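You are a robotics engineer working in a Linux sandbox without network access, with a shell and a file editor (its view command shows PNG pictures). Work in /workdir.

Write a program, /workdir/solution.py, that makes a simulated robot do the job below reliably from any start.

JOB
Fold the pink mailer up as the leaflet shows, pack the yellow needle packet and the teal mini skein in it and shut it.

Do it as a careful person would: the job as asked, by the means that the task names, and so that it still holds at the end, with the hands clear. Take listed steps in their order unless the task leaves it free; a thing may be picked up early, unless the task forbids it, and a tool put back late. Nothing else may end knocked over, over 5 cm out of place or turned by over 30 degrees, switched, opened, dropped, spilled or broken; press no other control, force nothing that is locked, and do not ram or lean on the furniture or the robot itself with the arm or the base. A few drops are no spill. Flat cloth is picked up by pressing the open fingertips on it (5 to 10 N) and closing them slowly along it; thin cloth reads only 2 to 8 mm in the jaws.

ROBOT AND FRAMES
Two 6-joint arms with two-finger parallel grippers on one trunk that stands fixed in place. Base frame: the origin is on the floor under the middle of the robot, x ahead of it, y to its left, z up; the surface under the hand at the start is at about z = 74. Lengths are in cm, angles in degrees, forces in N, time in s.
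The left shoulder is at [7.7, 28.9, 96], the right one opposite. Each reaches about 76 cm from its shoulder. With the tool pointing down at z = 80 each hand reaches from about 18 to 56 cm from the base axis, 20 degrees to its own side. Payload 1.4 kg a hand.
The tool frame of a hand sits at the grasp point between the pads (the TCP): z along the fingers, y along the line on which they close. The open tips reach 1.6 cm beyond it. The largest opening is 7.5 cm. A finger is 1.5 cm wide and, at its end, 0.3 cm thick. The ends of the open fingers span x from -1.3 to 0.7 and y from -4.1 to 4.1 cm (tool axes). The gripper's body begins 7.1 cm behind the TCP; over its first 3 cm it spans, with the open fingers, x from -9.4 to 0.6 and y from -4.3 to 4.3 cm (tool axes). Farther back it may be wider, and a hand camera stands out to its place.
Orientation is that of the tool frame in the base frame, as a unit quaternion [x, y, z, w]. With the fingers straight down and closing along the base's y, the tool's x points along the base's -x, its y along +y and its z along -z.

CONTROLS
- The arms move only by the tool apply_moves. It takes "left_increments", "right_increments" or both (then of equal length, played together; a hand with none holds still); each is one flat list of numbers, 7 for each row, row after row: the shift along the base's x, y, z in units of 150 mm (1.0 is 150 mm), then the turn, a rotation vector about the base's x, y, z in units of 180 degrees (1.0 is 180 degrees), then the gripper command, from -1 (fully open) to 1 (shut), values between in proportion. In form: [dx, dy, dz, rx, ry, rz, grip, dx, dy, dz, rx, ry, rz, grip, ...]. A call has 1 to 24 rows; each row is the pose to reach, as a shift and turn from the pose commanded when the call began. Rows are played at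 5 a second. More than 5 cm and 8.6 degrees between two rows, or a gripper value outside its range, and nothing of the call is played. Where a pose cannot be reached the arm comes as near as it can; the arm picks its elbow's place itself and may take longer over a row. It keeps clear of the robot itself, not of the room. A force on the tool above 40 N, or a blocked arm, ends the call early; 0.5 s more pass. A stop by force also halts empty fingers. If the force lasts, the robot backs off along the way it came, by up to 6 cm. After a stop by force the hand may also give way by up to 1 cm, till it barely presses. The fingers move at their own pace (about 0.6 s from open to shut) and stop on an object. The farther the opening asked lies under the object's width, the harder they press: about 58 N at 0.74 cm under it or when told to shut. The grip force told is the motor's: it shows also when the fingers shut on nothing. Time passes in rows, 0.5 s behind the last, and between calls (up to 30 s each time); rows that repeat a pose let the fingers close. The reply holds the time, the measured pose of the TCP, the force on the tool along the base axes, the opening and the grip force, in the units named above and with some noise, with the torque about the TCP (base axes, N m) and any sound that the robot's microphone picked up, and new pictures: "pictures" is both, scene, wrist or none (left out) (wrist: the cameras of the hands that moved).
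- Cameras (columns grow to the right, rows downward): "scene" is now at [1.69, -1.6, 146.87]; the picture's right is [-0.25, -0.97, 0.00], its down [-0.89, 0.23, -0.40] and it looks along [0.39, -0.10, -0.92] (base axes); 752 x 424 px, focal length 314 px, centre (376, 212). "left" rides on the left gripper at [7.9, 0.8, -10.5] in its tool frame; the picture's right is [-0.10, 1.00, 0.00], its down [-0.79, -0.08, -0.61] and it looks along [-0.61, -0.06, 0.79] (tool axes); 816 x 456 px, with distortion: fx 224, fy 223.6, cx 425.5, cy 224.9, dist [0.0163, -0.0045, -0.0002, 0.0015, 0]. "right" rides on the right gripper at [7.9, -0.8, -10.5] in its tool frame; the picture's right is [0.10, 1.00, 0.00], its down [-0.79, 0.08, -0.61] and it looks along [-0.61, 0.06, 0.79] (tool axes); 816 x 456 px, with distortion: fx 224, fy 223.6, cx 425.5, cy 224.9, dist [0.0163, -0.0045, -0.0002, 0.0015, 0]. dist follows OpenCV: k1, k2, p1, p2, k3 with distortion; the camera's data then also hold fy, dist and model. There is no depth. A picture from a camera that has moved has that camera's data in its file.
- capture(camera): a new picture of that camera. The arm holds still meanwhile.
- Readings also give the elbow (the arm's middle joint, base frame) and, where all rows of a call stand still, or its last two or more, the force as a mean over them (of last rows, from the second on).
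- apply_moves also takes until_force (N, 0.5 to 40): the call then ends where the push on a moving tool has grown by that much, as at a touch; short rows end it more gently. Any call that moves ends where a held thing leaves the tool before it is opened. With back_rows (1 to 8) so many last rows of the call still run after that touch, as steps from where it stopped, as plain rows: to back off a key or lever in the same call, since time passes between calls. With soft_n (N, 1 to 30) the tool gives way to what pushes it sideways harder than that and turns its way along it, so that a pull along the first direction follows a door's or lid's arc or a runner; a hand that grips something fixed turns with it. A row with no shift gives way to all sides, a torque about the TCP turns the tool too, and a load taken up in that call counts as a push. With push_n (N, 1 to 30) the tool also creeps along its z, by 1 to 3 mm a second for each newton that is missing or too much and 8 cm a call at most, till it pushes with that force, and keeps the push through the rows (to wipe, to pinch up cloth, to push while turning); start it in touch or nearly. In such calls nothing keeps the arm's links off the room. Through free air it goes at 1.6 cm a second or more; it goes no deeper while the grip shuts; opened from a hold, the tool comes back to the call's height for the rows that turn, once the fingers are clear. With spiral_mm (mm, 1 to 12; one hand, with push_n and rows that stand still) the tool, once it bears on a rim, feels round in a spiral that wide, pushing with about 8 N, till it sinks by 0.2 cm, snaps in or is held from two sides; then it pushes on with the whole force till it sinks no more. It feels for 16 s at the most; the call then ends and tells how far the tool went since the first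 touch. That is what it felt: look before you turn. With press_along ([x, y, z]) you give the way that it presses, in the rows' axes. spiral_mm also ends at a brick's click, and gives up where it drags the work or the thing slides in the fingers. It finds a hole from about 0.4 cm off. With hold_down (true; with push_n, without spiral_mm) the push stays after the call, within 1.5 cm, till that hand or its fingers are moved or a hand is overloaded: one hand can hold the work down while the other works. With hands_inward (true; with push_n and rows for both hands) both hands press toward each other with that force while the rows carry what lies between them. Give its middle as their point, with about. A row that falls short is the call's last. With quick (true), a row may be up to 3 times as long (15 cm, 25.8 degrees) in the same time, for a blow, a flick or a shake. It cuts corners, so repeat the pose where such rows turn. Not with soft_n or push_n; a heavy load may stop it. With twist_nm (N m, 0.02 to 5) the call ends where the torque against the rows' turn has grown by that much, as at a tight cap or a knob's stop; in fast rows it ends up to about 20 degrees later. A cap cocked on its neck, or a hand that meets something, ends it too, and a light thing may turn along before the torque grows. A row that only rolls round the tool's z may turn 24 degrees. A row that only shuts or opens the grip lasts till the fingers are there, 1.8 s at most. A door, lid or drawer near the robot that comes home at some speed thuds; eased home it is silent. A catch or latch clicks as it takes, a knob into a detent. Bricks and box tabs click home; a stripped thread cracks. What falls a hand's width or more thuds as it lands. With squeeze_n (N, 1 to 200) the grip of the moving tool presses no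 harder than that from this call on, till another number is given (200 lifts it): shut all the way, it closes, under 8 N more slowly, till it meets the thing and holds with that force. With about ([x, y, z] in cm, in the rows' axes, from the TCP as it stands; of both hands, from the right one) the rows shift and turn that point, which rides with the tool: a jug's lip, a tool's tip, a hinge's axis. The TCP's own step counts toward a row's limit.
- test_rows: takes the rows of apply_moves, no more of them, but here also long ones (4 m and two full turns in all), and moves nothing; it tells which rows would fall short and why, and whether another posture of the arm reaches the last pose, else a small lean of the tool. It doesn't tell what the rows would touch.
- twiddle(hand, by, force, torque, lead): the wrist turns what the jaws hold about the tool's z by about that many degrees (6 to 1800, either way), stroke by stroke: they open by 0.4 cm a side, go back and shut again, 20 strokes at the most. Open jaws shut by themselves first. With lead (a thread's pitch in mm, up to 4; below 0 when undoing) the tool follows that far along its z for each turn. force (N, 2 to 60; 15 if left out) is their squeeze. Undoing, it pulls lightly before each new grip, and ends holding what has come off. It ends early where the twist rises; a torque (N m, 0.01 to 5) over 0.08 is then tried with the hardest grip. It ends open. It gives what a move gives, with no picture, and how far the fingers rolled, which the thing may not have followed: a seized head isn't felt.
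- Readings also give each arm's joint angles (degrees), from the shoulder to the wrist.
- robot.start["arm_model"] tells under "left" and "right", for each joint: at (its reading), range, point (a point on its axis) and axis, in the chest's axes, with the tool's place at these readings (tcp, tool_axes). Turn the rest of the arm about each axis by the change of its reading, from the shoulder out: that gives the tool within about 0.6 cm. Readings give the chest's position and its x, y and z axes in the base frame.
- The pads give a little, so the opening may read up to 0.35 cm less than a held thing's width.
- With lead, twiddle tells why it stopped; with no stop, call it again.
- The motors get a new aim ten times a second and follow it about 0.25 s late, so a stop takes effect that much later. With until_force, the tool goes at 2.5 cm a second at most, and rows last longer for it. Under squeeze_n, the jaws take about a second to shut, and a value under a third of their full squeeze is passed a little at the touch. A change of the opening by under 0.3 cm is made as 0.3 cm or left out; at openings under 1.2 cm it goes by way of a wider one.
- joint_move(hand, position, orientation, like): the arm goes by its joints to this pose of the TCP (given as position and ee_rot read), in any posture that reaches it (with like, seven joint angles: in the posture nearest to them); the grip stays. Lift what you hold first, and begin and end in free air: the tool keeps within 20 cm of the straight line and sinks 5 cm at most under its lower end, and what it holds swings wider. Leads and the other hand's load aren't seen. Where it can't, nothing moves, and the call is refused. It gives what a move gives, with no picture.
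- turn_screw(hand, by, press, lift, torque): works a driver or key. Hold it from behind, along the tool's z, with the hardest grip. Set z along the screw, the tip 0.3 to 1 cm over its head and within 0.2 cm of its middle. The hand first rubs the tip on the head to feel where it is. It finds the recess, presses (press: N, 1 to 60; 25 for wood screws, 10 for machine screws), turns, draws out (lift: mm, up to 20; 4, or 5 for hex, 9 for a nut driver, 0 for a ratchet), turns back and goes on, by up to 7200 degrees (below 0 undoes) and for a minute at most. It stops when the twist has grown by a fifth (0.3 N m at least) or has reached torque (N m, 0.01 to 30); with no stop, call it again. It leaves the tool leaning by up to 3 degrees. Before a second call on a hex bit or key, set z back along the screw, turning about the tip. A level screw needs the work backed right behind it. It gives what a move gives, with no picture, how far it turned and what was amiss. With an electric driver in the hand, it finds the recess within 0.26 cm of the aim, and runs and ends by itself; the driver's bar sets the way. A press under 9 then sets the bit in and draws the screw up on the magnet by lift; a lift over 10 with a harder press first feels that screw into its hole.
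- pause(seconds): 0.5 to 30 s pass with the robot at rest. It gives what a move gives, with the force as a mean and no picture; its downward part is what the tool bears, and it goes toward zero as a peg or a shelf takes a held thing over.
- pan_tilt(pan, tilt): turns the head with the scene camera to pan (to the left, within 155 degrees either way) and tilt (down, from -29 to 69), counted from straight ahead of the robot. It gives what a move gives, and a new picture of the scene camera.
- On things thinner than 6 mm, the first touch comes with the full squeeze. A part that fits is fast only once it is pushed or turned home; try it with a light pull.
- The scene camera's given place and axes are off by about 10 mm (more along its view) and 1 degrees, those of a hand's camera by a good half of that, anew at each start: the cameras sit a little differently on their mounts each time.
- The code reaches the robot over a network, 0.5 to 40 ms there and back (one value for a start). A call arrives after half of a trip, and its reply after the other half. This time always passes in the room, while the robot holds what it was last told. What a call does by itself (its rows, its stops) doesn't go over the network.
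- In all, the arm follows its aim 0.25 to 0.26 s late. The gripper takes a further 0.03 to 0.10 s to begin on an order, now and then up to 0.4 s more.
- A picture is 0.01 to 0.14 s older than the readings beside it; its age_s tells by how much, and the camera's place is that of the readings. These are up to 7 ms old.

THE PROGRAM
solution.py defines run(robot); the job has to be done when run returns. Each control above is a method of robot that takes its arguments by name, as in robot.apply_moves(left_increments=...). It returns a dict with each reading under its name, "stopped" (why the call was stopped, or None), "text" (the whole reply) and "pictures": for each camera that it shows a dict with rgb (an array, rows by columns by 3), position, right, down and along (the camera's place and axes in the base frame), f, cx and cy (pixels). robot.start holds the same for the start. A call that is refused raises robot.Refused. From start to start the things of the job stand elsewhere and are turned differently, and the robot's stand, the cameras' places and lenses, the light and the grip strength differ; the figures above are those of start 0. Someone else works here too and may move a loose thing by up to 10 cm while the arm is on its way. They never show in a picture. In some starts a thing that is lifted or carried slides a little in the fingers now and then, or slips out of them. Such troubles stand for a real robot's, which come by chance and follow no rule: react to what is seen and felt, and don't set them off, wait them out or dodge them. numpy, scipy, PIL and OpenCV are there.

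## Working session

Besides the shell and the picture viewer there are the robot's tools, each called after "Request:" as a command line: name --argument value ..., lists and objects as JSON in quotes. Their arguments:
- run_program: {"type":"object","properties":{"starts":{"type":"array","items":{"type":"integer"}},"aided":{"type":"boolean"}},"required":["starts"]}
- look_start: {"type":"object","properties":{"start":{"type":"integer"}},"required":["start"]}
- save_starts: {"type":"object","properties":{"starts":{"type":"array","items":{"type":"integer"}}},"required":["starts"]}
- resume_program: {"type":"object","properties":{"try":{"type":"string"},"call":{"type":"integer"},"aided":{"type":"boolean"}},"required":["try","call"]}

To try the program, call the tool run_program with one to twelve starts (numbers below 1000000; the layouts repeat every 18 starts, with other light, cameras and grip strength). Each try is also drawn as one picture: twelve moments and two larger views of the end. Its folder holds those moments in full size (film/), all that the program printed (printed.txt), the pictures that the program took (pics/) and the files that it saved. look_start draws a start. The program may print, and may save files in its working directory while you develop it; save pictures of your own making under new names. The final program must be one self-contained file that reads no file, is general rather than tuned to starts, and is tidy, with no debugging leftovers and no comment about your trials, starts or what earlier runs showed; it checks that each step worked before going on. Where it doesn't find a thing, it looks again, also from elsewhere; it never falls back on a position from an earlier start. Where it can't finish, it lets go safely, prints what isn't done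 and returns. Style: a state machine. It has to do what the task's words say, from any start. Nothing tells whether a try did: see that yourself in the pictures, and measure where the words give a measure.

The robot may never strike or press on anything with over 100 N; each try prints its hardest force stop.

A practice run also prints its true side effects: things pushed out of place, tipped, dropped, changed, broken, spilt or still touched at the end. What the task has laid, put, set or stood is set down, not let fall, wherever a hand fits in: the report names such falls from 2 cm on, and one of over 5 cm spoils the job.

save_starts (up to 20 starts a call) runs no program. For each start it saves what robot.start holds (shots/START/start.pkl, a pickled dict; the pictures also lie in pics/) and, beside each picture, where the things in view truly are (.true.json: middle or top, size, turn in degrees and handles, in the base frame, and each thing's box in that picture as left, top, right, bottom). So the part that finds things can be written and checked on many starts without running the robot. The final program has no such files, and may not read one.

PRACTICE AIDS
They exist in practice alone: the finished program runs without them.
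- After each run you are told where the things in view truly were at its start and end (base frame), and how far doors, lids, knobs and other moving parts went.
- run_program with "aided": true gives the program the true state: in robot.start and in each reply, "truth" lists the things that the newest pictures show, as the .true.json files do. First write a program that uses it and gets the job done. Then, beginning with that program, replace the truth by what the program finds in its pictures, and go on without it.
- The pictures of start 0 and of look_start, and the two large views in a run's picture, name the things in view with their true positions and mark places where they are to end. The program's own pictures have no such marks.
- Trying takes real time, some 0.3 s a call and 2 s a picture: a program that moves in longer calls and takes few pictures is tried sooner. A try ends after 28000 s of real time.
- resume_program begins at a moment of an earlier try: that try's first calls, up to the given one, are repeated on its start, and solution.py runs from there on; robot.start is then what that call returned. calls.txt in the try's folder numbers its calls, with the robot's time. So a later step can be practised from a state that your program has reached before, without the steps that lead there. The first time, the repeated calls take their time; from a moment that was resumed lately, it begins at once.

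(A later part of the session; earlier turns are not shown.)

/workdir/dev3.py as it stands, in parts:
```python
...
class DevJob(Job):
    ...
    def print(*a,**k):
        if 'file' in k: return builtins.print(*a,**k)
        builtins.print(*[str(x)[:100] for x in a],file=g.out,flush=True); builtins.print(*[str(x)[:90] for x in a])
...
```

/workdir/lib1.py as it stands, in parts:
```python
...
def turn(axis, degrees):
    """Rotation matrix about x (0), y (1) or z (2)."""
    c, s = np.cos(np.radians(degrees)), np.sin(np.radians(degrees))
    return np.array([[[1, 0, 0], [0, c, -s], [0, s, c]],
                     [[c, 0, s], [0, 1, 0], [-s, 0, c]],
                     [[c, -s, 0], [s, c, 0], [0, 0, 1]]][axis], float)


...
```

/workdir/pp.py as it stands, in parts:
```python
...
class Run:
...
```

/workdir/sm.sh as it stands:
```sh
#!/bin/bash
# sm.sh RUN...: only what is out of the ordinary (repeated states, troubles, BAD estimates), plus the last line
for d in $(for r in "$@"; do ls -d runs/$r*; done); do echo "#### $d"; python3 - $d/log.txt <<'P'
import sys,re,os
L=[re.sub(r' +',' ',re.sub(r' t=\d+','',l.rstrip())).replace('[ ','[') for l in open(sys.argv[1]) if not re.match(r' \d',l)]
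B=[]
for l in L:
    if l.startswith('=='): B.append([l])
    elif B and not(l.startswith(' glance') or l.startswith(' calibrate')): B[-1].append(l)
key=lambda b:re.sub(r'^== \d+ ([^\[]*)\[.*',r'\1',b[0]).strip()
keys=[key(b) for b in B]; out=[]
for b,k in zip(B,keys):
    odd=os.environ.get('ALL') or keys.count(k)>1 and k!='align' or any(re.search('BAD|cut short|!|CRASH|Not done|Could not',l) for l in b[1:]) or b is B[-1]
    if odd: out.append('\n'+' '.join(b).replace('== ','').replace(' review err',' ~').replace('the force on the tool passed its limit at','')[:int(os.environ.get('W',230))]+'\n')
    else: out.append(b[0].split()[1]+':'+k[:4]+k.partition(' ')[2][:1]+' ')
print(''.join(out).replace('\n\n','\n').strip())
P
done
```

Request:
run_program --starts '[71,72,73,74,75,76,77,78,79,80]' --aided true

```text
start 71: the program ran to its end; ended at 1145 s after 536 calls; force stops 0; side effects: none; picture: runs/128_start71/film.png
truly, at the start (base frame, cm): pink mailer middle [39.5, 3.2, 74.1], turned -134.0 degrees; yellow needle packet middle [32.9, -31.3, 74.8], turned -143.0 degrees; pink mailer inside top [39.8, 2.9, 74.3], turned -134.0 degrees; teal mini skein middle [43.0, 35.7, 75.7], turned -33.0 degrees; pink mailer right inner wall middle [26.1, -10.8, 74.1], turned to 0.0 degrees (shut 90.0, open 0.0); pink mailer right wall top middle [28.4, -8.4, 74.1], turned to 0.0 degrees (shut 90.0, open 0.0); pink mailer right outer wall middle [30.8, -5.9, 74.1], turned to -0.0 degrees (shut 90.0, open 0.0); pink mailer right back ear middle [37.9, -11.4, 74.1], turned to 0.0 degrees (shut 90.0, open 0.0); pink mailer right lid wing middle [45.2, -16.9, 74.1], turned to 0.0 degrees (shut 90.0, open 0.0); pink mailer right front ear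 middle [25.0, 1.0, 74.1], turned to -0.0 degrees (shut 90.0, open 0.0); pink mailer back wall middle [46.0, -3.1, 74.1], turned to -0.0 degrees (shut 90.0, open 0.0); pink mailer lid middle [52.5, -9.2, 74.1], turned to -0.0 degrees (shut 90.0, open 0.0); pink mailer front wall middle [33.0, 9.4, 74.1], turned to 0.0 degrees (shut 90.0, open 0.0); pink mailer tuck flap middle [58.6, -15.1, 74.1], turned to -0.0 degrees (shut 90.0, open 0.0); pink mailer left back ear middle [54.0, 5.4, 74.1], turned to 0.0 degrees (shut 90.0, open 0.0); pink mailer left outer wall middle [48.1, 12.2, 74.1], turned to -0.0 degrees (shut 90.0, open 0.0)
truly, at the end (base frame, cm): pink mailer right wall top middle [37.4, -8.8, 80.5], turned to 89.9 degrees (shut 90.0, open 0.0); pink mailer left wall top middle [37.4, 9.2, 80.5], turned to 90.2 degrees (shut 90.0, open 0.0); pink mailer right outer wall middle [37.4, -9.1, 77.3], turned to 89.6 degrees (shut 90.0, open 0.0); pink mailer right inner wall middle [37.4, -8.4, 77.4], turned to 89.5 degrees (shut 90.0, open 0.0); pink mailer right lid wing middle [37.4, -7.8, 77.9], turned to 94.8 degrees (shut 90.0, open 0.0); pink mailer left outer wall middle [37.5, 9.6, 77.3], turned to 89.6 degrees (shut 90.0, open 0.0); pink mailer left inner wall middle [37.4, 8.9, 77.3], turned to 89.2 degrees (shut 90.0, open 0.0); pink mailer left lid wing middle [37.5, 8.3, 77.9], turned to 94.1 degrees (shut 90.0, open 0.0); pink mailer lid middle [37.5, 0.2, 80.2], turned to 91.2 degrees (shut 90.0, open 0.0); pink mailer front wall middle [31.5, 0.2, 77.3], turned to 89.3 degrees (shut 90.0, open 0.0); pink mailer tuck flap middle [31.8, 0.2, 77.2], turned to 88.4 degrees (shut 90.0, open 0.0); pink mailer back wall middle [43.3, 0.2, 77.3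], turned to 91.1 degrees (shut 90.0, open 0.0)
truly, parts that move: pink mailer right inner wall turns from 90 (shut) to 0 (open) degrees: 0 at the start, 0 to 110.9 on the way, 89.5 at the end; pink mailer right wall top turns from 90 (shut) to 0 (open) degrees: 0 at the start, -0.2 to 91.6 on the way, 89.9 at the end; pink mailer right outer wall turns from 90 (shut) to 0 (open) degrees: -0 at the start, -0.2 to 90.7 on the way, 89.6 at the end; pink mailer right back ear turns from 90 (shut) to 0 (open) degrees: 0 at the start, -10 to 141.1 on the way, 89.5 at the end; pink mailer right lid wing turns from 90 (shut) to 0 (open) degrees: 0 at the start, 0 to 160.1 on the way, 94.8 at the end; pink mailer right front ear turns from 90 (shut) to 0 (open) degrees: -0 at the start, -11.3 to 144 on the way, 89.5 at the end; pink mailer back wall turns from 90 (shut) to 0 (open) degrees: -0 at the start, -0.1 to 141.5 on the way, 91.1 at the end; pink mailer lid turns from 90 (shut) to 0 (open) degrees: -0 at the start, -19.7 to 91.2 on the way, 91.2 at the end
pack packet was cut short: the packet is no longer where it was
Done: the mailer is folded, packed and shut.

start 72: the program ran to its end; ended at 1049 s after 513 calls; force stops 0; side effects: none; picture: runs/128_start72/film.png
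truly, at the start (base frame, cm): pink mailer middle [27.7, -2.9, 74.1], turned -114.0 degrees; yellow needle packet middle [43.3, -32.3, 74.8], turned 119.0 degrees; pink mailer inside top [28.0, -3.0, 74.3], turned -114.0 degrees; teal mini skein middle [28.7, 20.0, 75.7], turned -19.0 degrees; pink mailer left outer wall middle [32.8, 8.5, 74.1], turned to -0.0 degrees (shut 90.0, open 0.0); pink mailer left wall top middle [34.3, 11.7, 74.1], turned to -0.0 degrees (shut 90.0, open 0.0); pink mailer right lid wing middle [39.7, -19.9, 74.1], turned to 0.0 degrees (shut 90.0, open 0.0); pink mailer right back ear middle [31.0, -17.1, 74.1], turned to 0.0 degrees (shut 90.0, open 0.0); pink mailer left inner wall middle [35.7, 14.8, 74.1], turned to -0.0 degrees (shut 90.0, open 0.0); pink mailer left back ear middle [40.6, 4.0, 74.1], turned to 0.0 degrees (shut 90.0, open 0.0); pink mailer left front ear middle [24.3, 11.4, 74.1], turned to -0.0 degrees (shut 90.0, open 0.0); pink mailer back wall middle [35.9, -6.6, 74.1], turned to -0.0 degrees (shut 90.0, open 0.0); pink mailer front wall middle [19.4, 0.9, 74.1], turned to 0.0 degrees (shut 90.0, open 0.0); pink mailer right wall top middle [21.0, -17.4, 74.1], turned to 0.0 degrees (shut 90.0, open 0.0); pink mailer lid middle [44.0, -10.3, 74.1], turned to -0.0 degrees (shut 90.0, open 0.0); pink mailer right outer wall middle [22.5, -14.3, 74.1], turned to -0.0 degrees (shut 90.0, open 0.0)
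truly, at the end (base frame, cm): pink mailer right wall top middle [36.7, -9.0, 80.5], turned to 89.0 degrees (shut 90.0, open 0.0); pink mailer left wall top middle [37.4, 9.1, 80.4], turned to 91.0 degrees (shut 90.0, open 0.0); pink mailer right outer wall middle [36.7, -9.3, 77.3], turned to 89.6 degrees (shut 90.0, open 0.0); pink mailer right inner wall middle [36.7, -8.6, 77.4], turned to 90.3 degrees (shut 90.0, open 0.0); pink mailer right lid wing middle [36.8, -7.9, 77.9], turned to 95.1 degrees (shut 90.0, open 0.0); pink mailer left outer wall middle [37.4, 9.4, 77.3], turned to 89.6 degrees (shut 90.0, open 0.0); pink mailer left lid wing middle [37.5, 8.1, 77.9], turned to 92.5 degrees (shut 90.0, open 0.0); pink mailer left inner wall middle [37.4, 8.7, 77.3], turned to 88.4 degrees (shut 90.0, open 0.0); pink mailer lid middle [37.1, 0.0, 80.2], turned to 91.3 degrees (shut 90.0, open 0.0); pink mailer front wall middle [31.1, 0.3, 77.3], turned to 89.3 degrees (shut 90.0, open 0.0); pink mailer tuck flap middle [31.4, 0.3, 77.2], turned to 88.3 degrees (shut 90.0, open 0.0); mailer leaflet middle [72.1, -6.1, 87.3], turned -92.0 degrees
truly, parts that move: pink mailer left outer wall turns from 90 (shut) to 0 (open) degrees: -0 at the start, -0.2 to 90.2 on the way, 89.6 at the end; pink mailer left wall top turns from 90 (shut) to 0 (open) degrees: -0 at the start, -1.2 to 98.3 on the way, 91 at the end; pink mailer right lid wing turns from 90 (shut) to 0 (open) degrees: 0 at the start, 0 to 159.1 on the way, 95.1 at the end; pink mailer right back ear turns from 90 (shut) to 0 (open) degrees: 0 at the start, -12.4 to 139.9 on the way, 89.5 at the end; pink mailer left inner wall turns from 90 (shut) to 0 (open) degrees: -0 at the start, -0 to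 107.1 on the way, 88.4 at the end; pink mailer left back ear turns from 90 (shut) to 0 (open) degrees: 0 at the start, -1 to 140.6 on the way, 89.5 at the end; pink mailer left front ear turns from 90 (shut) to 0 (open) degrees: -0 at the start, -14.8 to 142.3 on the way, 89.5 at the end; pink mailer back wall turns from 90 (shut) to 0 (open) degrees: -0 at the start, -0.1 to 142 on the way, 91 at the end
Done: the mailer is folded, packed and shut.

start 73: the program ran to its end; ended at 1029 s after 498 calls; force stops 0; side effects: none; picture: runs/128_start73/film.png
truly, at the start (base frame, cm): pink mailer middle [26.3, -0.5, 74.1], turned -117.0 degrees; yellow needle packet middle [25.5, -37.2, 74.8], turned 64.0 degrees; pink mailer inside top [26.7, -0.7, 74.3], turned -117.0 degrees; teal mini skein middle [29.9, 27.1, 75.7], turned -49.0 degrees; pink mailer left outer wall middle [32.0, 10.6, 74.1], turned to -0.0 degrees (shut 90.0, open 0.0); pink mailer left wall top middle [33.6, 13.7, 74.1], turned to 0.0 degrees (shut 90.0, open 0.0); pink mailer left back ear middle [39.6, 5.8, 74.1], turned to 0.0 degrees (shut 90.0, open 0.0); pink mailer left inner wall middle [35.2, 16.8, 74.1], turned to 0.0 degrees (shut 90.0, open 0.0); pink mailer left front ear middle [23.7, 13.9, 74.1], turned to -0.0 degrees (shut 90.0, open 0.0); pink mailer back wall middle [34.4, -4.6, 74.1], turned to -0.0 degrees (shut 90.0, open 0.0); pink mailer front wall middle [18.3, 3.6, 74.1], turned to 0.0 degrees (shut 90.0, open 0.0); pink mailer left lid wing middle [47.2, 0.7, 74.1], turned to 0.0 degrees (shut 90.0, open 0.0); pink mailer right back ear middle [29.0, -14.9, 74.1], turned to 0.0 degrees (shut 90.0, open 0.0); pink mailer lid middle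 [42.3, -8.7, 74.1], turned to -0.0 degrees (shut 90.0, open 0.0); pink mailer right wall top middle [19.1, -14.7, 74.1], turned to 0.0 degrees (shut 90.0, open 0.0); pink mailer right lid wing middle [37.6, -18.1, 74.1], turned to 0.0 degrees (shut 90.0, open 0.0)
truly, at the end (base frame, cm): pink mailer right wall top middle [36.5, -8.7, 80.5], turned to 88.9 degrees (shut 90.0, open 0.0); pink mailer left wall top middle [37.3, 9.4, 80.5], turned to 90.4 degrees (shut 90.0, open 0.0); pink mailer right outer wall middle [36.5, -9.0, 77.3], turned to 89.6 degrees (shut 90.0, open 0.0); pink mailer left outer wall middle [37.3, 9.7, 77.3], turned to 89.6 degrees (shut 90.0, open 0.0); pink mailer right inner wall middle [36.6, -8.3, 77.4], turned to 90.5 degrees (shut 90.0, open 0.0); pink mailer right lid wing middle [36.7, -7.7, 77.9], turned to 93.9 degrees (shut 90.0, open 0.0); pink mailer left inner wall middle [37.3, 9.0, 77.3], turned to 88.9 degrees (shut 90.0, open 0.0); pink mailer left lid wing middle [37.4, 8.3, 77.9], turned to 95.1 degrees (shut 90.0, open 0.0); pink mailer lid middle [37.0, 0.3, 80.2], turned to 91.5 degrees (shut 90.0, open 0.0); pink mailer front wall middle [31.0, 0.6, 77.3], turned to 89.4 degrees (shut 90.0, open 0.0); pink mailer tuck flap middle [31.3, 0.6, 77.2], turned to 88.1 degrees (shut 90.0, open 0.0); pink mailer back wall middle [42.8, 0.1, 77.3], turned to 90.8 degrees (shut 90.0, open 0.0); mailer leaflet middle [71.4, 7.7, 87.3], turned -86.0 degrees
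truly, parts that move: pink mailer left outer wall turns from 90 (shut) to 0 (open) degrees: -0 at the start, -0.2 to 90.4 on the way, 89.6 at the end; pink mailer left wall top turns from 90 (shut) to 0 (open) degrees: 0 at the start, -1 to 98.3 on the way, 90.4 at the end; pink mailer left back ear turns from 90 (shut) to 0 (open) degrees: 0 at the start, -1.1 to 138 on the way, 89.5 at the end; pink mailer left inner wall turns from 90 (shut) to 0 (open) degrees: 0 at the start, -0.1 to 105.3 on the way, 88.9 at the end; pink mailer left front ear turns from 90 (shut) to 0 (open) degrees: -0 at the start, -8.6 to 146.2 on the way, 89.5 at the end; pink mailer back wall turns from 90 (shut) to 0 (open) degrees: -0 at the start, -0.1 to 141.8 on the way, 90.8 at the end; pink mailer front wall turns from 90 (shut) to 0 (open) degrees: 0 at the start, 0 to 139 on the way, 89.4 at the end; pink mailer left lid wing turns from 90 (shut) to 0 (open) degrees: 0 at the start, 0 to 161.2 on the way, 95.1 at the end
Done: the mailer is folded, packed and shut.

start 74: the program ran to its end; ended at 1062 s after 526 calls; force stops 0; side effects: none; picture: runs/128_start74/film.png
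truly, at the start (base frame, cm): pink mailer middle [41.0, -11.4, 74.1], turned 11.0 degrees; yellow needle packet middle [42.4, -32.3, 74.8], turned 80.0 degrees; pink mailer inside top [40.9, -11.0, 74.3], turned 11.0 degrees; teal mini skein middle [51.5, 20.5, 75.7], turned -47.0 degrees; pink mailer left front ear middle [31.3, -22.4, 74.1], turned to -0.0 degrees (shut 90.0, open 0.0); pink mailer left outer wall middle [28.7, -13.8, 74.1], turned to -0.0 degrees (shut 90.0, open 0.0); pink mailer left wall top middle [25.3, -14.5, 74.1], turned to 0.0 degrees (shut 90.0, open 0.0); pink mailer front wall middle [42.7, -20.3, 74.1], turned to 0.0 degrees (shut 90.0, open 0.0); pink mailer left inner wall middle [21.9, -15.1, 74.1], turned to 0.0 degrees (shut 90.0, open 0.0); pink mailer left back ear middle [27.8, -4.9, 74.1], turned to 0.0 degrees (shut 90.0, open 0.0); pink mailer back wall middle [39.2, -2.5, 74.1], turned to -0.0 degrees (shut 90.0, open 0.0); pink mailer right front ear middle [54.1, -17.9, 74.1], turned to -0.0 degrees (shut 90.0, open 0.0); pink mailer right outer wall middle [53.2, -9.0, 74.1], turned to -0.0 degrees (shut 90.0, open 0.0); pink mailer left lid wing middle [27.1, 4.2, 74.1], turned to 0.0 degrees (shut 90.0, open 0.0); pink mailer tuck flap middle [35.9, 14.6, 74.1], turned to -0.0 degrees (shut 90.0, open 0.0); pink mailer right wall top middle [56.6, -8.3, 74.1], turned to 0.0 degrees (shut 90.0, open 0.0)
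truly, at the end (base frame, cm): pink mailer left wall top middle [36.5, 9.9, 80.4], turned to 90.6 degrees (shut 90.0, open 0.0); pink mailer right wall top middle [36.5, -8.2, 80.5], turned to 89.4 degrees (shut 90.0, open 0.0); pink mailer left outer wall middle [36.5, 10.2, 77.3], turned to 89.6 degrees (shut 90.0, open 0.0); pink mailer right outer wall middle [36.5, -8.5, 77.3], turned to 89.6 degrees (shut 90.0, open 0.0); pink mailer left lid wing middle [36.6, 9.0, 77.9], turned to 92.3 degrees (shut 90.0, open 0.0); pink mailer left inner wall middle [36.5, 9.5, 77.3], turned to 88.7 degrees (shut 90.0, open 0.0); pink mailer right inner wall middle [36.5, -7.8, 77.4], turned to 90.0 degrees (shut 90.0, open 0.0); pink mailer right lid wing middle [36.5, -7.2, 77.9], turned to 93.8 degrees (shut 90.0, open 0.0); pink mailer lid middle [36.5, 0.9, 80.2], turned to 91.5 degrees (shut 90.0, open 0.0); pink mailer front wall middle [30.5, 0.9, 77.3], turned to 89.4 degrees (shut 90.0, open 0.0); pink mailer tuck flap middle [30.8, 0.9, 77.2], turned to 88.1 degrees (shut 90.0, open 0.0); pink mailer back wall middle [42.3, 0.8, 77.3], turned to 90.8 degrees (shut 90.0, open 0.0)
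truly, parts that move: pink mailer left front ear turns from 90 (shut) to 0 (open) degrees: -0 at the start, -17.1 to 138 on the way, 89.5 at the end; pink mailer left outer wall turns from 90 (shut) to 0 (open) degrees: -0 at the start, -0.2 to 90.1 on the way, 89.6 at the end; pink mailer left wall top turns from 90 (shut) to 0 (open) degrees: 0 at the start, -1.9 to 98.2 on the way, 90.6 at the end; pink mailer front wall turns from 90 (shut) to 0 (open) degrees: 0 at the start, 0 to 142.5 on the way, 89.4 at the end; pink mailer left inner wall turns from 90 (shut) to 0 (open) degrees: 0 at the start, -0.1 to 109.6 on the way, 88.7 at the end; pink mailer left back ear turns from 90 (shut) to 0 (open) degrees: 0 at the start, -1.1 to 138.4 on the way, 89.5 at the end; pink mailer back wall turns from 90 (shut) to 0 (open) degrees: -0 at the start, -0.1 to 141.7 on the way, 90.8 at the end; pink mailer right front ear turns from 90 (shut) to 0 (open) degrees: -0 at the start, -17.1 to 142.4 on the way, 89.5 at the end
Done: the mailer is folded, packed and shut.

start 75: the program ran to its end; ended at 1021 s after 496 calls; force stops 0; side effects: none; picture: runs/128_start75/film.png
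truly, at the start (base frame, cm): pink mailer middle [33.8, 5.9, 74.1], turned -65.0 degrees; yellow needle packet middle [36.6, -28.6, 74.8], turned 156.0 degrees; pink mailer inside top [34.2, 6.1, 74.3], turned -65.0 degrees; teal mini skein middle [24.3, 29.6, 75.7], turned 22.0 degrees; pink mailer left outer wall middle [28.5, 17.2, 74.1], turned to -0.0 degrees (shut 90.0, open 0.0); pink mailer left wall top middle [27.0, 20.4, 74.1], turned to 0.0 degrees (shut 90.0, open 0.0); pink mailer left inner wall middle [25.5, 23.5, 74.1], turned to 0.0 degrees (shut 90.0, open 0.0); pink mailer left back ear middle [36.9, 20.2, 74.1], turned to 0.0 degrees (shut 90.0, open 0.0); pink mailer left front ear middle [20.8, 12.6, 74.1], turned to -0.0 degrees (shut 90.0, open 0.0); pink mailer right front ear middle [30.7, -8.4, 74.1], turned to -0.0 degrees (shut 90.0, open 0.0); pink mailer back wall middle [42.0, 9.7, 74.1], turned to -0.0 degrees (shut 90.0, open 0.0); pink mailer front wall middle [25.6, 2.1, 74.1], turned to 0.0 degrees (shut 90.0, open 0.0); pink mailer left lid wing middle [45.6, 23.1, 74.1], turned to 0.0 degrees (shut 90.0, open 0.0); pink mailer right outer wall middle [39.1, -5.4, 74.1], turned to -0.0 degrees (shut 90.0, open 0.0); pink mailer right wall top middle [40.6, -8.6, 74.1], turned to 0.0 degrees (shut 90.0, open 0.0); pink mailer right inner wall middle [42.0, -11.7, 74.1], turned to 0.0 degrees (shut 90.0, open 0.0)
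truly, at the end (base frame, cm): pink mailer right wall top middle [37.5, -8.5, 80.5], turned to 89.5 degrees (shut 90.0, open 0.0); pink mailer left wall top middle [37.9, 9.6, 80.4], turned to 90.7 degrees (shut 90.0, open 0.0); pink mailer right outer wall middle [37.5, -8.8, 77.3], turned to 89.6 degrees (shut 90.0, open 0.0); pink mailer left outer wall middle [37.9, 9.9, 77.3], turned to 89.6 degrees (shut 90.0, open 0.0); pink mailer right inner wall middle [37.5, -8.1, 77.4], turned to 89.9 degrees (shut 90.0, open 0.0); pink mailer right lid wing middle [37.6, -7.5, 77.9], turned to 94.5 degrees (shut 90.0, open 0.0); pink mailer left inner wall middle [37.9, 9.2, 77.3], turned to 88.6 degrees (shut 90.0, open 0.0); pink mailer left lid wing middle [38.0, 8.6, 77.9], turned to 93.3 degrees (shut 90.0, open 0.0); pink mailer lid middle [37.8, 0.5, 80.2], turned to 91.5 degrees (shut 90.0, open 0.0); pink mailer front wall middle [31.8, 0.7, 77.3], turned to 89.4 degrees (shut 90.0, open 0.0); pink mailer tuck flap middle [32.1, 0.7, 77.2], turned to 88.1 degrees (shut 90.0, open 0.0); pink mailer back wall middle [43.5, 0.4, 77.3], turned to 90.8 degrees (shut 90.0, open 0.0)
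truly, parts that move: pink mailer left outer wall turns from 90 (shut) to 0 (open) degrees: -0 at the start, -0.4 to 90.3 on the way, 89.6 at the end; pink mailer left wall top turns from 90 (shut) to 0 (open) degrees: 0 at the start, -1 to 98.5 on the way, 90.7 at the end; pink mailer left inner wall turns from 90 (shut) to 0 (open) degrees: 0 at the start, -0.1 to 103.6 on the way, 88.6 at the end; pink mailer left back ear turns from 90 (shut) to 0 (open) degrees: 0 at the start, -1 to 139.9 on the way, 89.5 at the end; pink mailer left front ear turns from 90 (shut) to 0 (open) degrees: -0 at the start, -6.3 to 141.7 on the way, 89.5 at the end; pink mailer right front ear turns from 90 (shut) to 0 (open) degrees: -0 at the start, -6.3 to 146.2 on the way, 89.5 at the end; pink mailer back wall turns from 90 (shut) to 0 (open) degrees: -0 at the start, -0.1 to 141.7 on the way, 90.8 at the end; pink mailer front wall turns from 90 (shut) to 0 (open) degrees: 0 at the start, 0 to 137.9 on the way, 89.4 at the end
Done: the mailer is folded, packed and shut.

start 76: the program ran to its end; ended at 1011 s after 480 calls; force stops 0; side effects: none; picture: runs/128_start76/film.png
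truly, at the start (base frame, cm): pink mailer middle [29.6, 8.3, 74.1], turned -76.0 degrees; yellow needle packet middle [27.3, -31.0, 74.8], turned -89.0 degrees; pink mailer inside top [30.0, 8.4, 74.3], turned -76.0 degrees; teal mini skein middle [34.8, 32.9, 75.7], turned 11.0 degrees; pink mailer right wall top middle [33.4, -7.2, 74.1], turned to 0.0 degrees (shut 90.0, open 0.0); pink mailer right inner wall middle [34.2, -10.5, 74.1], turned to 0.0 degrees (shut 90.0, open 0.0); pink mailer right outer wall middle [32.6, -3.8, 74.1], turned to -0.0 degrees (shut 90.0, open 0.0); pink mailer right front ear middle [23.7, -5.0, 74.1], turned to -0.0 degrees (shut 90.0, open 0.0); pink mailer right back ear middle [41.0, -0.8, 74.1], turned to 0.0 degrees (shut 90.0, open 0.0); pink mailer left back ear middle [35.5, 21.7, 74.1], turned to 0.0 degrees (shut 90.0, open 0.0); pink mailer left wall top middle [25.8, 23.9, 74.1], turned to 0.0 degrees (shut 90.0, open 0.0); pink mailer left outer wall middle [26.7, 20.5, 74.1], turned to -0.0 degrees (shut 90.0, open 0.0); pink mailer left inner wall middle [25.0, 27.2, 74.1], turned to 0.0 degrees (shut 90.0, open 0.0); pink mailer left lid wing middle [44.6, 22.8, 74.1], turned to 0.0 degrees (shut 90.0, open 0.0); pink mailer front wall middle [20.8, 6.2, 74.1], turned to 0.0 degrees (shut 90.0, open 0.0); pink mailer left front ear middle [18.2, 17.5, 74.1], turned to -0.0 degrees (shut 90.0, open 0.0)
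truly, at the end (base frame, cm): pink mailer right wall top middle [38.2, -8.5, 80.5], turned to 89.7 degrees (shut 90.0, open 0.0); pink mailer left wall top middle [38.3, 9.5, 80.4], turned to 90.7 degrees (shut 90.0, open 0.0); pink mailer right outer wall middle [38.2, -8.9, 77.3], turned to 89.6 degrees (shut 90.0, open 0.0); pink mailer left outer wall middle [38.3, 9.8, 77.3], turned to 89.6 degrees (shut 90.0, open 0.0); pink mailer right inner wall middle [38.2, -8.2, 77.4], turned to 89.6 degrees (shut 90.0, open 0.0); pink mailer right lid wing middle [38.3, -7.5, 77.9], turned to 94.9 degrees (shut 90.0, open 0.0); pink mailer left inner wall middle [38.3, 9.1, 77.3], turned to 88.7 degrees (shut 90.0, open 0.0); pink mailer left lid wing middle [38.3, 8.6, 77.9], turned to 92.5 degrees (shut 90.0, open 0.0); pink mailer lid middle [38.3, 0.5, 80.2], turned to 91.5 degrees (shut 90.0, open 0.0); pink mailer front wall middle [32.3, 0.5, 77.3], turned to 89.4 degrees (shut 90.0, open 0.0); pink mailer tuck flap middle [32.6, 0.5, 77.2], turned to 88.1 degrees (shut 90.0, open 0.0); pink mailer back wall middle [44.1, 0.5, 77.3], turned to 90.8 degrees (shut 90.0, open 0.0); mailer leaflet middle [72.6, 3.5, 87.3], turned -99.0 degrees
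truly, parts that move: pink mailer right wall top turns from 90 (shut) to 0 (open) degrees: 0 at the start, -1 to 91.5 on the way, 89.7 at the end; pink mailer right inner wall turns from 90 (shut) to 0 (open) degrees: 0 at the start, 0 to 114.6 on the way, 89.6 at the end; pink mailer right outer wall turns from 90 (shut) to 0 (open) degrees: -0 at the start, -0.2 to 91.5 on the way, 89.6 at the end; pink mailer right front ear turns from 90 (shut) to 0 (open) degrees: -0 at the start, -7.6 to 142.9 on the way, 89.5 at the end; pink mailer right back ear turns from 90 (shut) to 0 (open) degrees: 0 at the start, -7.4 to 140 on the way, 89.5 at the end; pink mailer left back ear turns from 90 (shut) to 0 (open) degrees: 0 at the start, -1.1 to 141.3 on the way, 89.5 at the end; pink mailer left wall top turns from 90 (shut) to 0 (open) degrees: 0 at the start, -1.5 to 98.8 on the way, 90.7 at the end; pink mailer left outer wall turns from 90 (shut) to 0 (open) degrees: -0 at the start, -0.2 to 90 on the way, 89.6 at the end
Done: the mailer is folded, packed and shut.

start 77: the program ran to its end; ended at 1014 s after 486 calls; force stops 0; side effects: none; picture: runs/128_start77/film.png
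truly, at the start (base frame, cm): pink mailer middle [42.8, 6.5, 74.1], turned -79.0 degrees; yellow needle packet middle [42.2, -33.4, 74.8], turned -81.0 degrees; pink mailer inside top [43.2, 6.5, 74.3], turned -79.0 degrees; teal mini skein middle [39.0, 33.6, 75.7], turned -26.0 degrees; pink mailer left front ear middle [31.9, 16.2, 74.1], turned to -0.0 degrees (shut 90.0, open 0.0); pink mailer left outer wall middle [40.5, 18.8, 74.1], turned to -0.0 degrees (shut 90.0, open 0.0); pink mailer left wall top middle [39.8, 22.2, 74.1], turned to 0.0 degrees (shut 90.0, open 0.0); pink mailer left inner wall middle [39.2, 25.5, 74.1], turned to 0.0 degrees (shut 90.0, open 0.0); pink mailer front wall middle [34.0, 4.8, 74.1], turned to 0.0 degrees (shut 90.0, open 0.0); pink mailer left back ear middle [49.4, 19.6, 74.1], turned to 0.0 degrees (shut 90.0, open 0.0); pink mailer right front ear middle [36.2, -6.6, 74.1], turned to -0.0 degrees (shut 90.0, open 0.0); pink mailer back wall middle [51.7, 8.2, 74.1], turned to -0.0 degrees (shut 90.0, open 0.0); pink mailer right outer wall middle [45.2, -5.8, 74.1], turned to -0.0 degrees (shut 90.0, open 0.0); pink mailer right wall top middle [45.8, -9.2, 74.1], turned to 0.0 degrees (shut 90.0, open 0.0); pink mailer left lid wing middle [58.6, 20.2, 74.1], turned to 0.0 degrees (shut 90.0, open 0.0); pink mailer right inner wall middle [46.5, -12.6, 74.1], turned to 0.0 degrees (shut 90.0, open 0.0)
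truly, at the end (base frame, cm): pink mailer right wall top middle [37.3, -9.7, 80.5], turned to 89.9 degrees (shut 90.0, open 0.0); pink mailer left wall top middle [37.3, 8.4, 80.5], turned to 90.3 degrees (shut 90.0, open 0.0); pink mailer right outer wall middle [37.3, -10.0, 77.3], turned to 89.6 degrees (shut 90.0, open 0.0); pink mailer right inner wall middle [37.3, -9.3, 77.4], turned to 89.5 degrees (shut 90.0, open 0.0); pink mailer right lid wing middle [37.4, -8.7, 77.9], turned to 93.8 degrees (shut 90.0, open 0.0); pink mailer left outer wall middle [37.3, 8.7, 77.3], turned to 89.6 degrees (shut 90.0, open 0.0); pink mailer left lid wing middle [37.4, 7.5, 77.9], turned to 91.6 degrees (shut 90.0, open 0.0); pink mailer left inner wall middle [37.3, 8.0, 77.3], turned to 89.1 degrees (shut 90.0, open 0.0); pink mailer lid middle [37.3, -0.6, 80.2], turned to 91.5 degrees (shut 90.0, open 0.0); pink mailer front wall middle [31.3, -0.7, 77.3], turned to 89.3 degrees (shut 90.0, open 0.0); pink mailer tuck flap middle [31.7, -0.7, 77.2], turned to 88.1 degrees (shut 90.0, open 0.0); pink mailer back wall middle [43.1, -0.6, 77.3], turned to 90.8 degrees (shut 90.0, open 0.0)
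truly, parts that move: pink mailer left front ear turns from 90 (shut) to 0 (open) degrees: -0 at the start, -12.3 to 143.5 on the way, 89.5 at the end; pink mailer left outer wall turns from 90 (shut) to 0 (open) degrees: -0 at the start, -0.3 to 90 on the way, 89.6 at the end; pink mailer left wall top turns from 90 (shut) to 0 (open) degrees: 0 at the start, -0.7 to 98.9 on the way, 90.3 at the end; pink mailer left inner wall turns from 90 (shut) to 0 (open) degrees: 0 at the start, 0 to 108.8 on the way, 89.1 at the end; pink mailer front wall turns from 90 (shut) to 0 (open) degrees: 0 at the start, 0 to 140.8 on the way, 89.3 at the end; pink mailer left back ear turns from 90 (shut) to 0 (open) degrees: 0 at the start, -1 to 137.4 on the way, 89.5 at the end; pink mailer right front ear turns from 90 (shut) to 0 (open) degrees: -0 at the start, -12.3 to 143.2 on the way, 89.5 at the end; pink mailer back wall turns from 90 (shut) to 0 (open) degrees: -0 at the start, -0.1 to 141.6 on the way, 90.8 at the end
Done: the mailer is folded, packed and shut.

start 78: the program ran to its end; ended at 998 s after 473 calls; force stops 0; side effects: none; picture: runs/128_start78/film.png
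truly, at the start (base frame, cm): pink mailer middle [42.3, -0.2, 74.1], turned -72.0 degrees; yellow needle packet middle [32.3, -41.0, 74.8], turned -42.0 degrees; pink mailer inside top [42.7, -0.1, 74.3], turned -72.0 degrees; teal mini skein middle [47.6, 26.1, 75.7], turned -33.0 degrees; pink mailer right front ear middle [37.4, -14.0, 74.1], turned to -0.0 degrees (shut 90.0, open 0.0); pink mailer right outer wall middle [46.2, -12.1, 74.1], turned to -0.0 degrees (shut 90.0, open 0.0); pink mailer right wall top middle [47.3, -15.4, 74.1], turned to 0.0 degrees (shut 90.0, open 0.0); pink mailer right inner wall middle [48.3, -18.7, 74.1], turned to 0.0 degrees (shut 90.0, open 0.0); pink mailer front wall middle [33.8, -3.0, 74.1], turned to 0.0 degrees (shut 90.0, open 0.0); pink mailer right back ear middle [54.4, -8.5, 74.1], turned to 0.0 degrees (shut 90.0, open 0.0); pink mailer back wall middle [51.0, 2.6, 74.1], turned to -0.0 degrees (shut 90.0, open 0.0); pink mailer left front ear middle [30.3, 8.1, 74.1], turned to -0.0 degrees (shut 90.0, open 0.0); pink mailer left inner wall middle [36.4, 18.3, 74.1], turned to 0.0 degrees (shut 90.0, open 0.0); pink mailer left outer wall middle [38.5, 11.7, 74.1], turned to -0.0 degrees (shut 90.0, open 0.0); pink mailer right lid wing middle [62.7, -4.7, 74.1], turned to 0.0 degrees (shut 90.0, open 0.0); pink mailer left wall top middle [37.4, 15.0, 74.1], turned to 0.0 degrees (shut 90.0, open 0.0)
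truly, at the end (base frame, cm): pink mailer right wall top middle [36.4, -8.9, 80.5], turned to 89.7 degrees (shut 90.0, open 0.0); pink mailer left wall top middle [36.8, 9.2, 80.4], turned to 92.8 degrees (shut 90.0, open 0.0); pink mailer right outer wall middle [36.4, -9.2, 77.3], turned to 89.6 degrees (shut 90.0, open 0.0); pink mailer left outer wall middle [36.8, 9.5, 77.3], turned to 89.6 degrees (shut 90.0, open 0.0); pink mailer right inner wall middle [36.4, -8.5, 77.4], turned to 89.6 degrees (shut 90.0, open 0.0); pink mailer right lid wing middle [36.5, -7.9, 77.9], turned to 94.5 degrees (shut 90.0, open 0.0); pink mailer left lid wing middle [36.9, 8.2, 77.9], turned to 93.3 degrees (shut 90.0, open 0.0); pink mailer left inner wall middle [36.8, 8.8, 77.3], turned to 86.5 degrees (shut 90.0, open 0.0); pink mailer lid middle [36.7, 0.1, 80.2], turned to 91.4 degrees (shut 90.0, open 0.0); pink mailer front wall middle [30.7, 0.3, 77.3], turned to 89.3 degrees (shut 90.0, open 0.0); pink mailer tuck flap middle [31.0, 0.3, 77.2], turned to 88.2 degrees (shut 90.0, open 0.0)
truly, parts that move: pink mailer right front ear turns from 90 (shut) to 0 (open) degrees: -0 at the start, -12.9 to 143.9 on the way, 89.5 at the end; pink mailer right outer wall turns from 90 (shut) to 0 (open) degrees: -0 at the start, -0.2 to 90.9 on the way, 89.6 at the end; pink mailer right wall top turns from 90 (shut) to 0 (open) degrees: 0 at the start, -1.1 to 91.3 on the way, 89.7 at the end; pink mailer right inner wall turns from 90 (shut) to 0 (open) degrees: 0 at the start, 0 to 113.2 on the way, 89.6 at the end; pink mailer front wall turns from 90 (shut) to 0 (open) degrees: 0 at the start, 0 to 141.1 on the way, 89.3 at the end; pink mailer right back ear turns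 from 90 (shut) to 0 (open) degrees: 0 at the start, -9.7 to 138.4 on the way, 89.5 at the end; pink mailer back wall turns from 90 (shut) to 0 (open) degrees: -0 at the start, -0.1 to 141.6 on the way, 91.2 at the end; pink mailer left front ear turns from 90 (shut) to 0 (open) degrees: -0 at the start, -12.9 to 143.5 on the way, 89.5 at the end
Done: the mailer is folded, packed and shut.

start 79: the program ran to its end; ended at 1074 s after 516 calls; force stops 1, the hardest at 40 N; side effects: none; picture: runs/128_start79/film.png
truly, at the start (base frame, cm): pink mailer middle [40.5, -11.2, 74.1], turned -17.0 degrees; yellow needle packet middle [40.0, -31.7, 74.8], turned 141.0 degrees; pink mailer inside top [40.6, -10.8, 74.3], turned -17.0 degrees; teal mini skein middle [43.9, 28.1, 75.7], turned 6.0 degrees; pink mailer left back ear middle [31.9, 0.7, 74.1], turned to 0.0 degrees (shut 90.0, open 0.0); pink mailer left lid wing middle [35.5, 9.1, 74.1], turned to 0.0 degrees (shut 90.0, open 0.0); pink mailer left wall top middle [25.1, -6.6, 74.1], turned to 0.0 degrees (shut 90.0, open 0.0); pink mailer left inner wall middle [21.9, -5.7, 74.1], turned to 0.0 degrees (shut 90.0, open 0.0); pink mailer left outer wall middle [28.5, -7.6, 74.1], turned to -0.0 degrees (shut 90.0, open 0.0); pink mailer back wall middle [43.1, -2.5, 74.1], turned to -0.0 degrees (shut 90.0, open 0.0); pink mailer lid middle [45.6, 6.0, 74.1], turned to -0.0 degrees (shut 90.0, open 0.0); pink mailer left front ear middle [26.8, -16.4, 74.1], turned to -0.0 degrees (shut 90.0, open 0.0); pink mailer tuck flap middle [48.0, 14.2, 74.1], turned to -0.0 degrees (shut 90.0, open 0.0); pink mailer front wall middle [37.9, -19.8, 74.1], turned to 0.0 degrees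 (shut 90.0, open 0.0); pink mailer right lid wing middle [55.7, 3.1, 74.1], turned to 0.0 degrees (shut 90.0, open 0.0); pink mailer right back ear middle [54.1, -6.0, 74.1], turned to 0.0 degrees (shut 90.0, open 0.0)
truly, at the end (base frame, cm): pink mailer right wall top middle [36.9, -9.2, 80.5], turned to 88.7 degrees (shut 90.0, open 0.0); pink mailer left wall top middle [37.9, 8.8, 80.4], turned to 90.5 degrees (shut 90.0, open 0.0); pink mailer right outer wall middle [36.9, -9.5, 77.3], turned to 89.6 degrees (shut 90.0, open 0.0); pink mailer right inner wall middle [37.0, -8.8, 77.4], turned to 90.6 degrees (shut 90.0, open 0.0); pink mailer right lid wing middle [37.1, -8.2, 77.9], turned to 94.7 degrees (shut 90.0, open 0.0); pink mailer left outer wall middle [37.9, 9.1, 77.3], turned to 89.6 degrees (shut 90.0, open 0.0); pink mailer left inner wall middle [37.9, 8.4, 77.3], turned to 88.9 degrees (shut 90.0, open 0.0); pink mailer left lid wing middle [38.0, 7.8, 77.9], turned to 94.3 degrees (shut 90.0, open 0.0); pink mailer lid middle [37.5, -0.2, 80.2], turned to 91.5 degrees (shut 90.0, open 0.0); pink mailer front wall middle [31.5, 0.1, 77.3], turned to 89.4 degrees (shut 90.0, open 0.0); pink mailer tuck flap middle [31.8, 0.1, 77.2], turned to 88.1 degrees (shut 90.0, open 0.0); pink mailer back wall middle [43.3, -0.5, 77.3], turned to 90.8 degrees (shut 90.0, open 0.0)
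truly, parts that move: pink mailer left back ear turns from 90 (shut) to 0 (open) degrees: 0 at the start, -1.2 to 142.8 on the way, 89.5 at the end; pink mailer left lid wing turns from 90 (shut) to 0 (open) degrees: 0 at the start, 0 to 159.5 on the way, 94.3 at the end; pink mailer left wall top turns from 90 (shut) to 0 (open) degrees: 0 at the start, -0.8 to 98.4 on the way, 90.5 at the end; pink mailer left inner wall turns from 90 (shut) to 0 (open) degrees: 0 at the start, -0.1 to 109.5 on the way, 88.9 at the end; pink mailer left outer wall turns from 90 (shut) to 0 (open) degrees: -0 at the start, -0.2 to 90.4 on the way, 89.6 at the end; pink mailer back wall turns from 90 (shut) to 0 (open) degrees: -0 at the start, -0.1 to 141.8 on the way, 90.8 at the end; pink mailer lid turns from 90 (shut) to 0 (open) degrees: -0 at the start, -26.4 to 91.5 on the way, 91.5 at the end; pink mailer left front ear turns from 90 (shut) to 0 (open) degrees: -0 at the start, -17.3 to 143.1 on the way, 89.5 at the end
fold_ears left was cut short: stopped in row 4 (left hand): the force on the tool passed its limit at 40 N (the readings
Done: the mailer is folded, packed and shut.

start 80: the program ran to its end; ended at 1076 s after 524 calls; force stops 0; side effects: none; picture: runs/128_start80/film.png
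truly, at the start (base frame, cm): pink mailer middle [37.1, -2.2, 74.1], turned -121.0 degrees; yellow needle packet middle [47.2, -37.4, 74.8], turned 99.0 degrees; pink mailer inside top [37.4, -2.5, 74.3], turned -121.0 degrees; teal mini skein middle [35.7, 25.6, 75.7], turned -24.0 degrees; pink mailer right outer wall middle [30.6, -12.9, 74.1], turned to -0.0 degrees (shut 90.0, open 0.0); pink mailer left front ear middle [35.5, 12.3, 74.1], turned to -0.0 degrees (shut 90.0, open 0.0); pink mailer right wall top middle [28.7, -15.9, 74.1], turned to 0.0 degrees (shut 90.0, open 0.0); pink mailer front wall middle [29.3, 2.4, 74.1], turned to 0.0 degrees (shut 90.0, open 0.0); pink mailer right inner wall middle [27.0, -18.8, 74.1], turned to 0.0 degrees (shut 90.0, open 0.0); pink mailer right front ear middle [23.4, -7.5, 74.1], turned to -0.0 degrees (shut 90.0, open 0.0); pink mailer right back ear middle [38.6, -16.8, 74.1], turned to 0.0 degrees (shut 90.0, open 0.0); pink mailer left outer wall middle [43.6, 8.4, 74.1], turned to -0.0 degrees (shut 90.0, open 0.0); pink mailer left wall top middle [45.4, 11.4, 74.1], turned to 0.0 degrees (shut 90.0, open 0.0); pink mailer back wall middle [44.8, -7.0, 74.1], turned to -0.0 degrees (shut 90.0, open 0.0); pink mailer left inner wall middle [47.1, 14.3, 74.1], turned to 0.0 degrees (shut 90.0, open 0.0); pink mailer left back ear middle [50.7, 3.0, 74.1], turned to 0.0 degrees (shut 90.0, open 0.0)
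truly, at the end (base frame, cm): pink mailer right wall top middle [37.3, -8.2, 80.5], turned to 88.9 degrees (shut 90.0, open 0.0); pink mailer left wall top middle [37.7, 9.8, 80.4], turned to 90.7 degrees (shut 90.0, open 0.0); pink mailer right outer wall middle [37.3, -8.5, 77.3], turned to 89.6 degrees (shut 90.0, open 0.0); pink mailer left outer wall middle [37.7, 10.2, 77.3], turned to 89.6 degrees (shut 90.0, open 0.0); pink mailer right inner wall middle [37.3, -7.8, 77.4], turned to 90.5 degrees (shut 90.0, open 0.0); pink mailer right lid wing middle [37.4, -7.2, 77.9], turned to 93.4 degrees (shut 90.0, open 0.0); pink mailer left inner wall middle [37.6, 9.5, 77.3], turned to 88.6 degrees (shut 90.0, open 0.0); pink mailer left lid wing middle [37.7, 8.9, 77.9], turned to 93.8 degrees (shut 90.0, open 0.0); pink mailer lid middle [37.5, 0.8, 80.2], turned to 91.5 degrees (shut 90.0, open 0.0); pink mailer front wall middle [31.5, 1.0, 77.3], turned to 89.4 degrees (shut 90.0, open 0.0); pink mailer tuck flap middle [31.8, 0.9, 77.2], turned to 88.1 degrees (shut 90.0, open 0.0); pink mailer back wall middle [43.3, 0.7, 77.3], turned to 90.8 degrees (shut 90.0, open 0.0)
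truly, parts that move: pink mailer right outer wall turns from 90 (shut) to 0 (open) degrees: -0 at the start, -0.2 to 91.4 on the way, 89.6 at the end; pink mailer left front ear turns from 90 (shut) to 0 (open) degrees: -0 at the start, -9.2 to 143.7 on the way, 89.5 at the end; pink mailer right wall top turns from 90 (shut) to 0 (open) degrees: 0 at the start, -1.1 to 90.9 on the way, 88.9 at the end; pink mailer front wall turns from 90 (shut) to 0 (open) degrees: 0 at the start, 0 to 139.3 on the way, 89.4 at the end; pink mailer right inner wall turns from 90 (shut) to 0 (open) degrees: 0 at the start, 0 to 113.9 on the way, 90.5 at the end; pink mailer right front ear turns from 90 (shut) to 0 (open) degrees: -0 at the start, -9.2 to 144.3 on the way, 89.5 at the end; pink mailer right back ear turns from 90 (shut) to 0 (open) degrees: 0 at the start, -9.6 to 139.4 on the way, 89.5 at the end; pink mailer left outer wall turns from 90 (shut) to 0 (open) degrees: -0 at the start, -0.2 to 90.1 on the way, 89.6 at the end
pack packet was cut short: stopped in row 5 (right hand): the held thing left the tool; the commanded pose is now the
Done: the mailer is folded, packed and shut.
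```

```bash
cd /workdir; mkdir -p old/v128 && cp lib1.py lib2.py lib3.py job.py dev3.py old/v128/; for n in 71 72 73 74 75 76 77 78 79 80; do echo -n "$n: "; grep '^==' runs/128_start$n/log.txt | awk '{printf "%s ", substr($3,1,5)}' | sed 's/explo calib //'; echo; done; W=170 ./sm.sh 128_start79 128_start80 | grep -e 'cut short' -e '^[0-9]* pack packet' -e lay_; python3 - <<'E'
from pp import *
for n in range(71,81):
    r=Run(f'128_start{n}'); it={}
    for s in r.shots:
        for k,t in s['items'].items(): it[k]=t
    tp=r.shots[-1]['tpose']; print(n,tp,[(k[:6],np.round(turn(2,tp[2]).T@(np.array(t['centre'])-[*tp[:2],74]),1).tolist(),t.get('tilt',0)) for k,t in it.items()])
E
```

```text
71: park park align align lift_ set_b raise raise fold_ fold_ squar lift_ roll_ lift_ roll_ bend_ bend_ bend_ pack pack pack shut 536 
72: park park align align align lift_ set_b raise fold_ fold_ squar lift_ roll_ lift_ roll_ bend_ bend_ bend_ pack pack shut 513 
73: park park align align lift_ set_b raise fold_ fold_ squar lift_ roll_ lift_ roll_ bend_ bend_ bend_ pack pack shut 498 
74: park park align align align align lift_ set_b raise fold_ fold_ squar lift_ roll_ lift_ roll_ bend_ bend_ bend_ pack pack shut 526 
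75: park park align align lift_ set_b raise fold_ fold_ squar lift_ roll_ lift_ roll_ bend_ bend_ bend_ pack pack shut 496 
76: park park align lift_ set_b raise fold_ fold_ squar lift_ roll_ lift_ roll_ bend_ bend_ bend_ pack pack shut 480 
77: park park align lift_ set_b raise fold_ fold_ squar lift_ roll_ lift_ roll_ bend_ bend_ bend_ pack pack shut 486 
78: park align align lift_ set_b raise fold_ fold_ squar lift_ roll_ lift_ roll_ bend_ bend_ bend_ pack pack shut 473 
79: park park align align align lift_ set_b raise fold_ fold_ fold_ squar lift_ roll_ lift_ roll_ bend_ bend_ bend_ pack pack shut 516 
80: park park align align lift_ set_b raise fold_ fold_ squar lift_ roll_ lift_ roll_ bend_ bend_ bend_ pack pack pack shut 524 
225 fold_ears left [44.9 0.2 -88. ] front=74 back=74 flap=-1 RFE=86 RBE=83 RT=1 RW=16 LFE=-6 LBE=-1 fold_ears left was cut short: stopped in row 4 (left hand):  40 N (the
471 pack packet [36.9 -0.1 -92. ] front=90 back=89 lid=-1 flap=56 RW=95 LW=94  BAD ~[-0.6 -0.2 -0.1] LW=101/94
452 pack packet [36.9 0.7 -89. ] front=90 back=89 lid=-2 flap=62 RW=94 LW=94 pack packet was cut short: stopped in row 5 (right hand): the held thing left the tool; the c
476 pack packet [36.9 0.7 -89. ] front=90 back=89 lid=-2 flap=62 RW=94 LW=94  BAD ~[0.5 -0.5 0.4] RW=100/93
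71 [ 37.4   0.2 -90. ] [('yellow', [2.7, 0.1, 1.1], 0), ('teal m', [-2.9, 0.4, 2.0], 22)]
72 [ 37.1   0.  -92. ] [('yellow', [2.6, -0.5, 1.1], 0), ('teal m', [-3.3, 0.6, 2.0], 22)]
73 [ 36.9   0.3 -92. ] [('yellow', [3.0, 0.1, 1.1], 0), ('teal m', [-3.0, 0.4, 2.0], 22)]
74 [ 36.5   0.9 -90. ] [('yellow', [3.0, -0.3, 1.1], 0), ('teal m', [-3.3, 0.0, 2.0], 22)]
75 [ 37.7   0.5 -91. ] [('yellow', [2.9, -0.1, 1.1], 0), ('teal m', [-3.1, 0.0, 2.0], 22)]
76 [ 38.6   0.6 -90. ] [('yellow', [3.1, -0.4, 1.1], 0), ('teal m', [-3.2, -0.5, 2.0], 22)]
77 [ 37.3  -0.6 -90. ] [('yellow', [3.1, -0.0, 1.1], 0), ('teal m', [-3.3, -0.2, 2.0], 22)]
78 [ 36.6   0.1 -91. ] [('yellow', [2.9, 0.1, 1.1], 0), ('teal m', [-3.1, 0.3, 2.0], 22)]
79 [ 37.4  -0.2 -93. ] [('yellow', [2.4, 0.3, 1.1], 0), ('teal m', [-3.0, 0.0, 2.0], 16)]
80 [ 37.5   0.8 -91. ] [('yellow', [3.1, -0.1, 1.1], 0), ('teal m', [-3.1, 0.5, 2.0], 22)]
```

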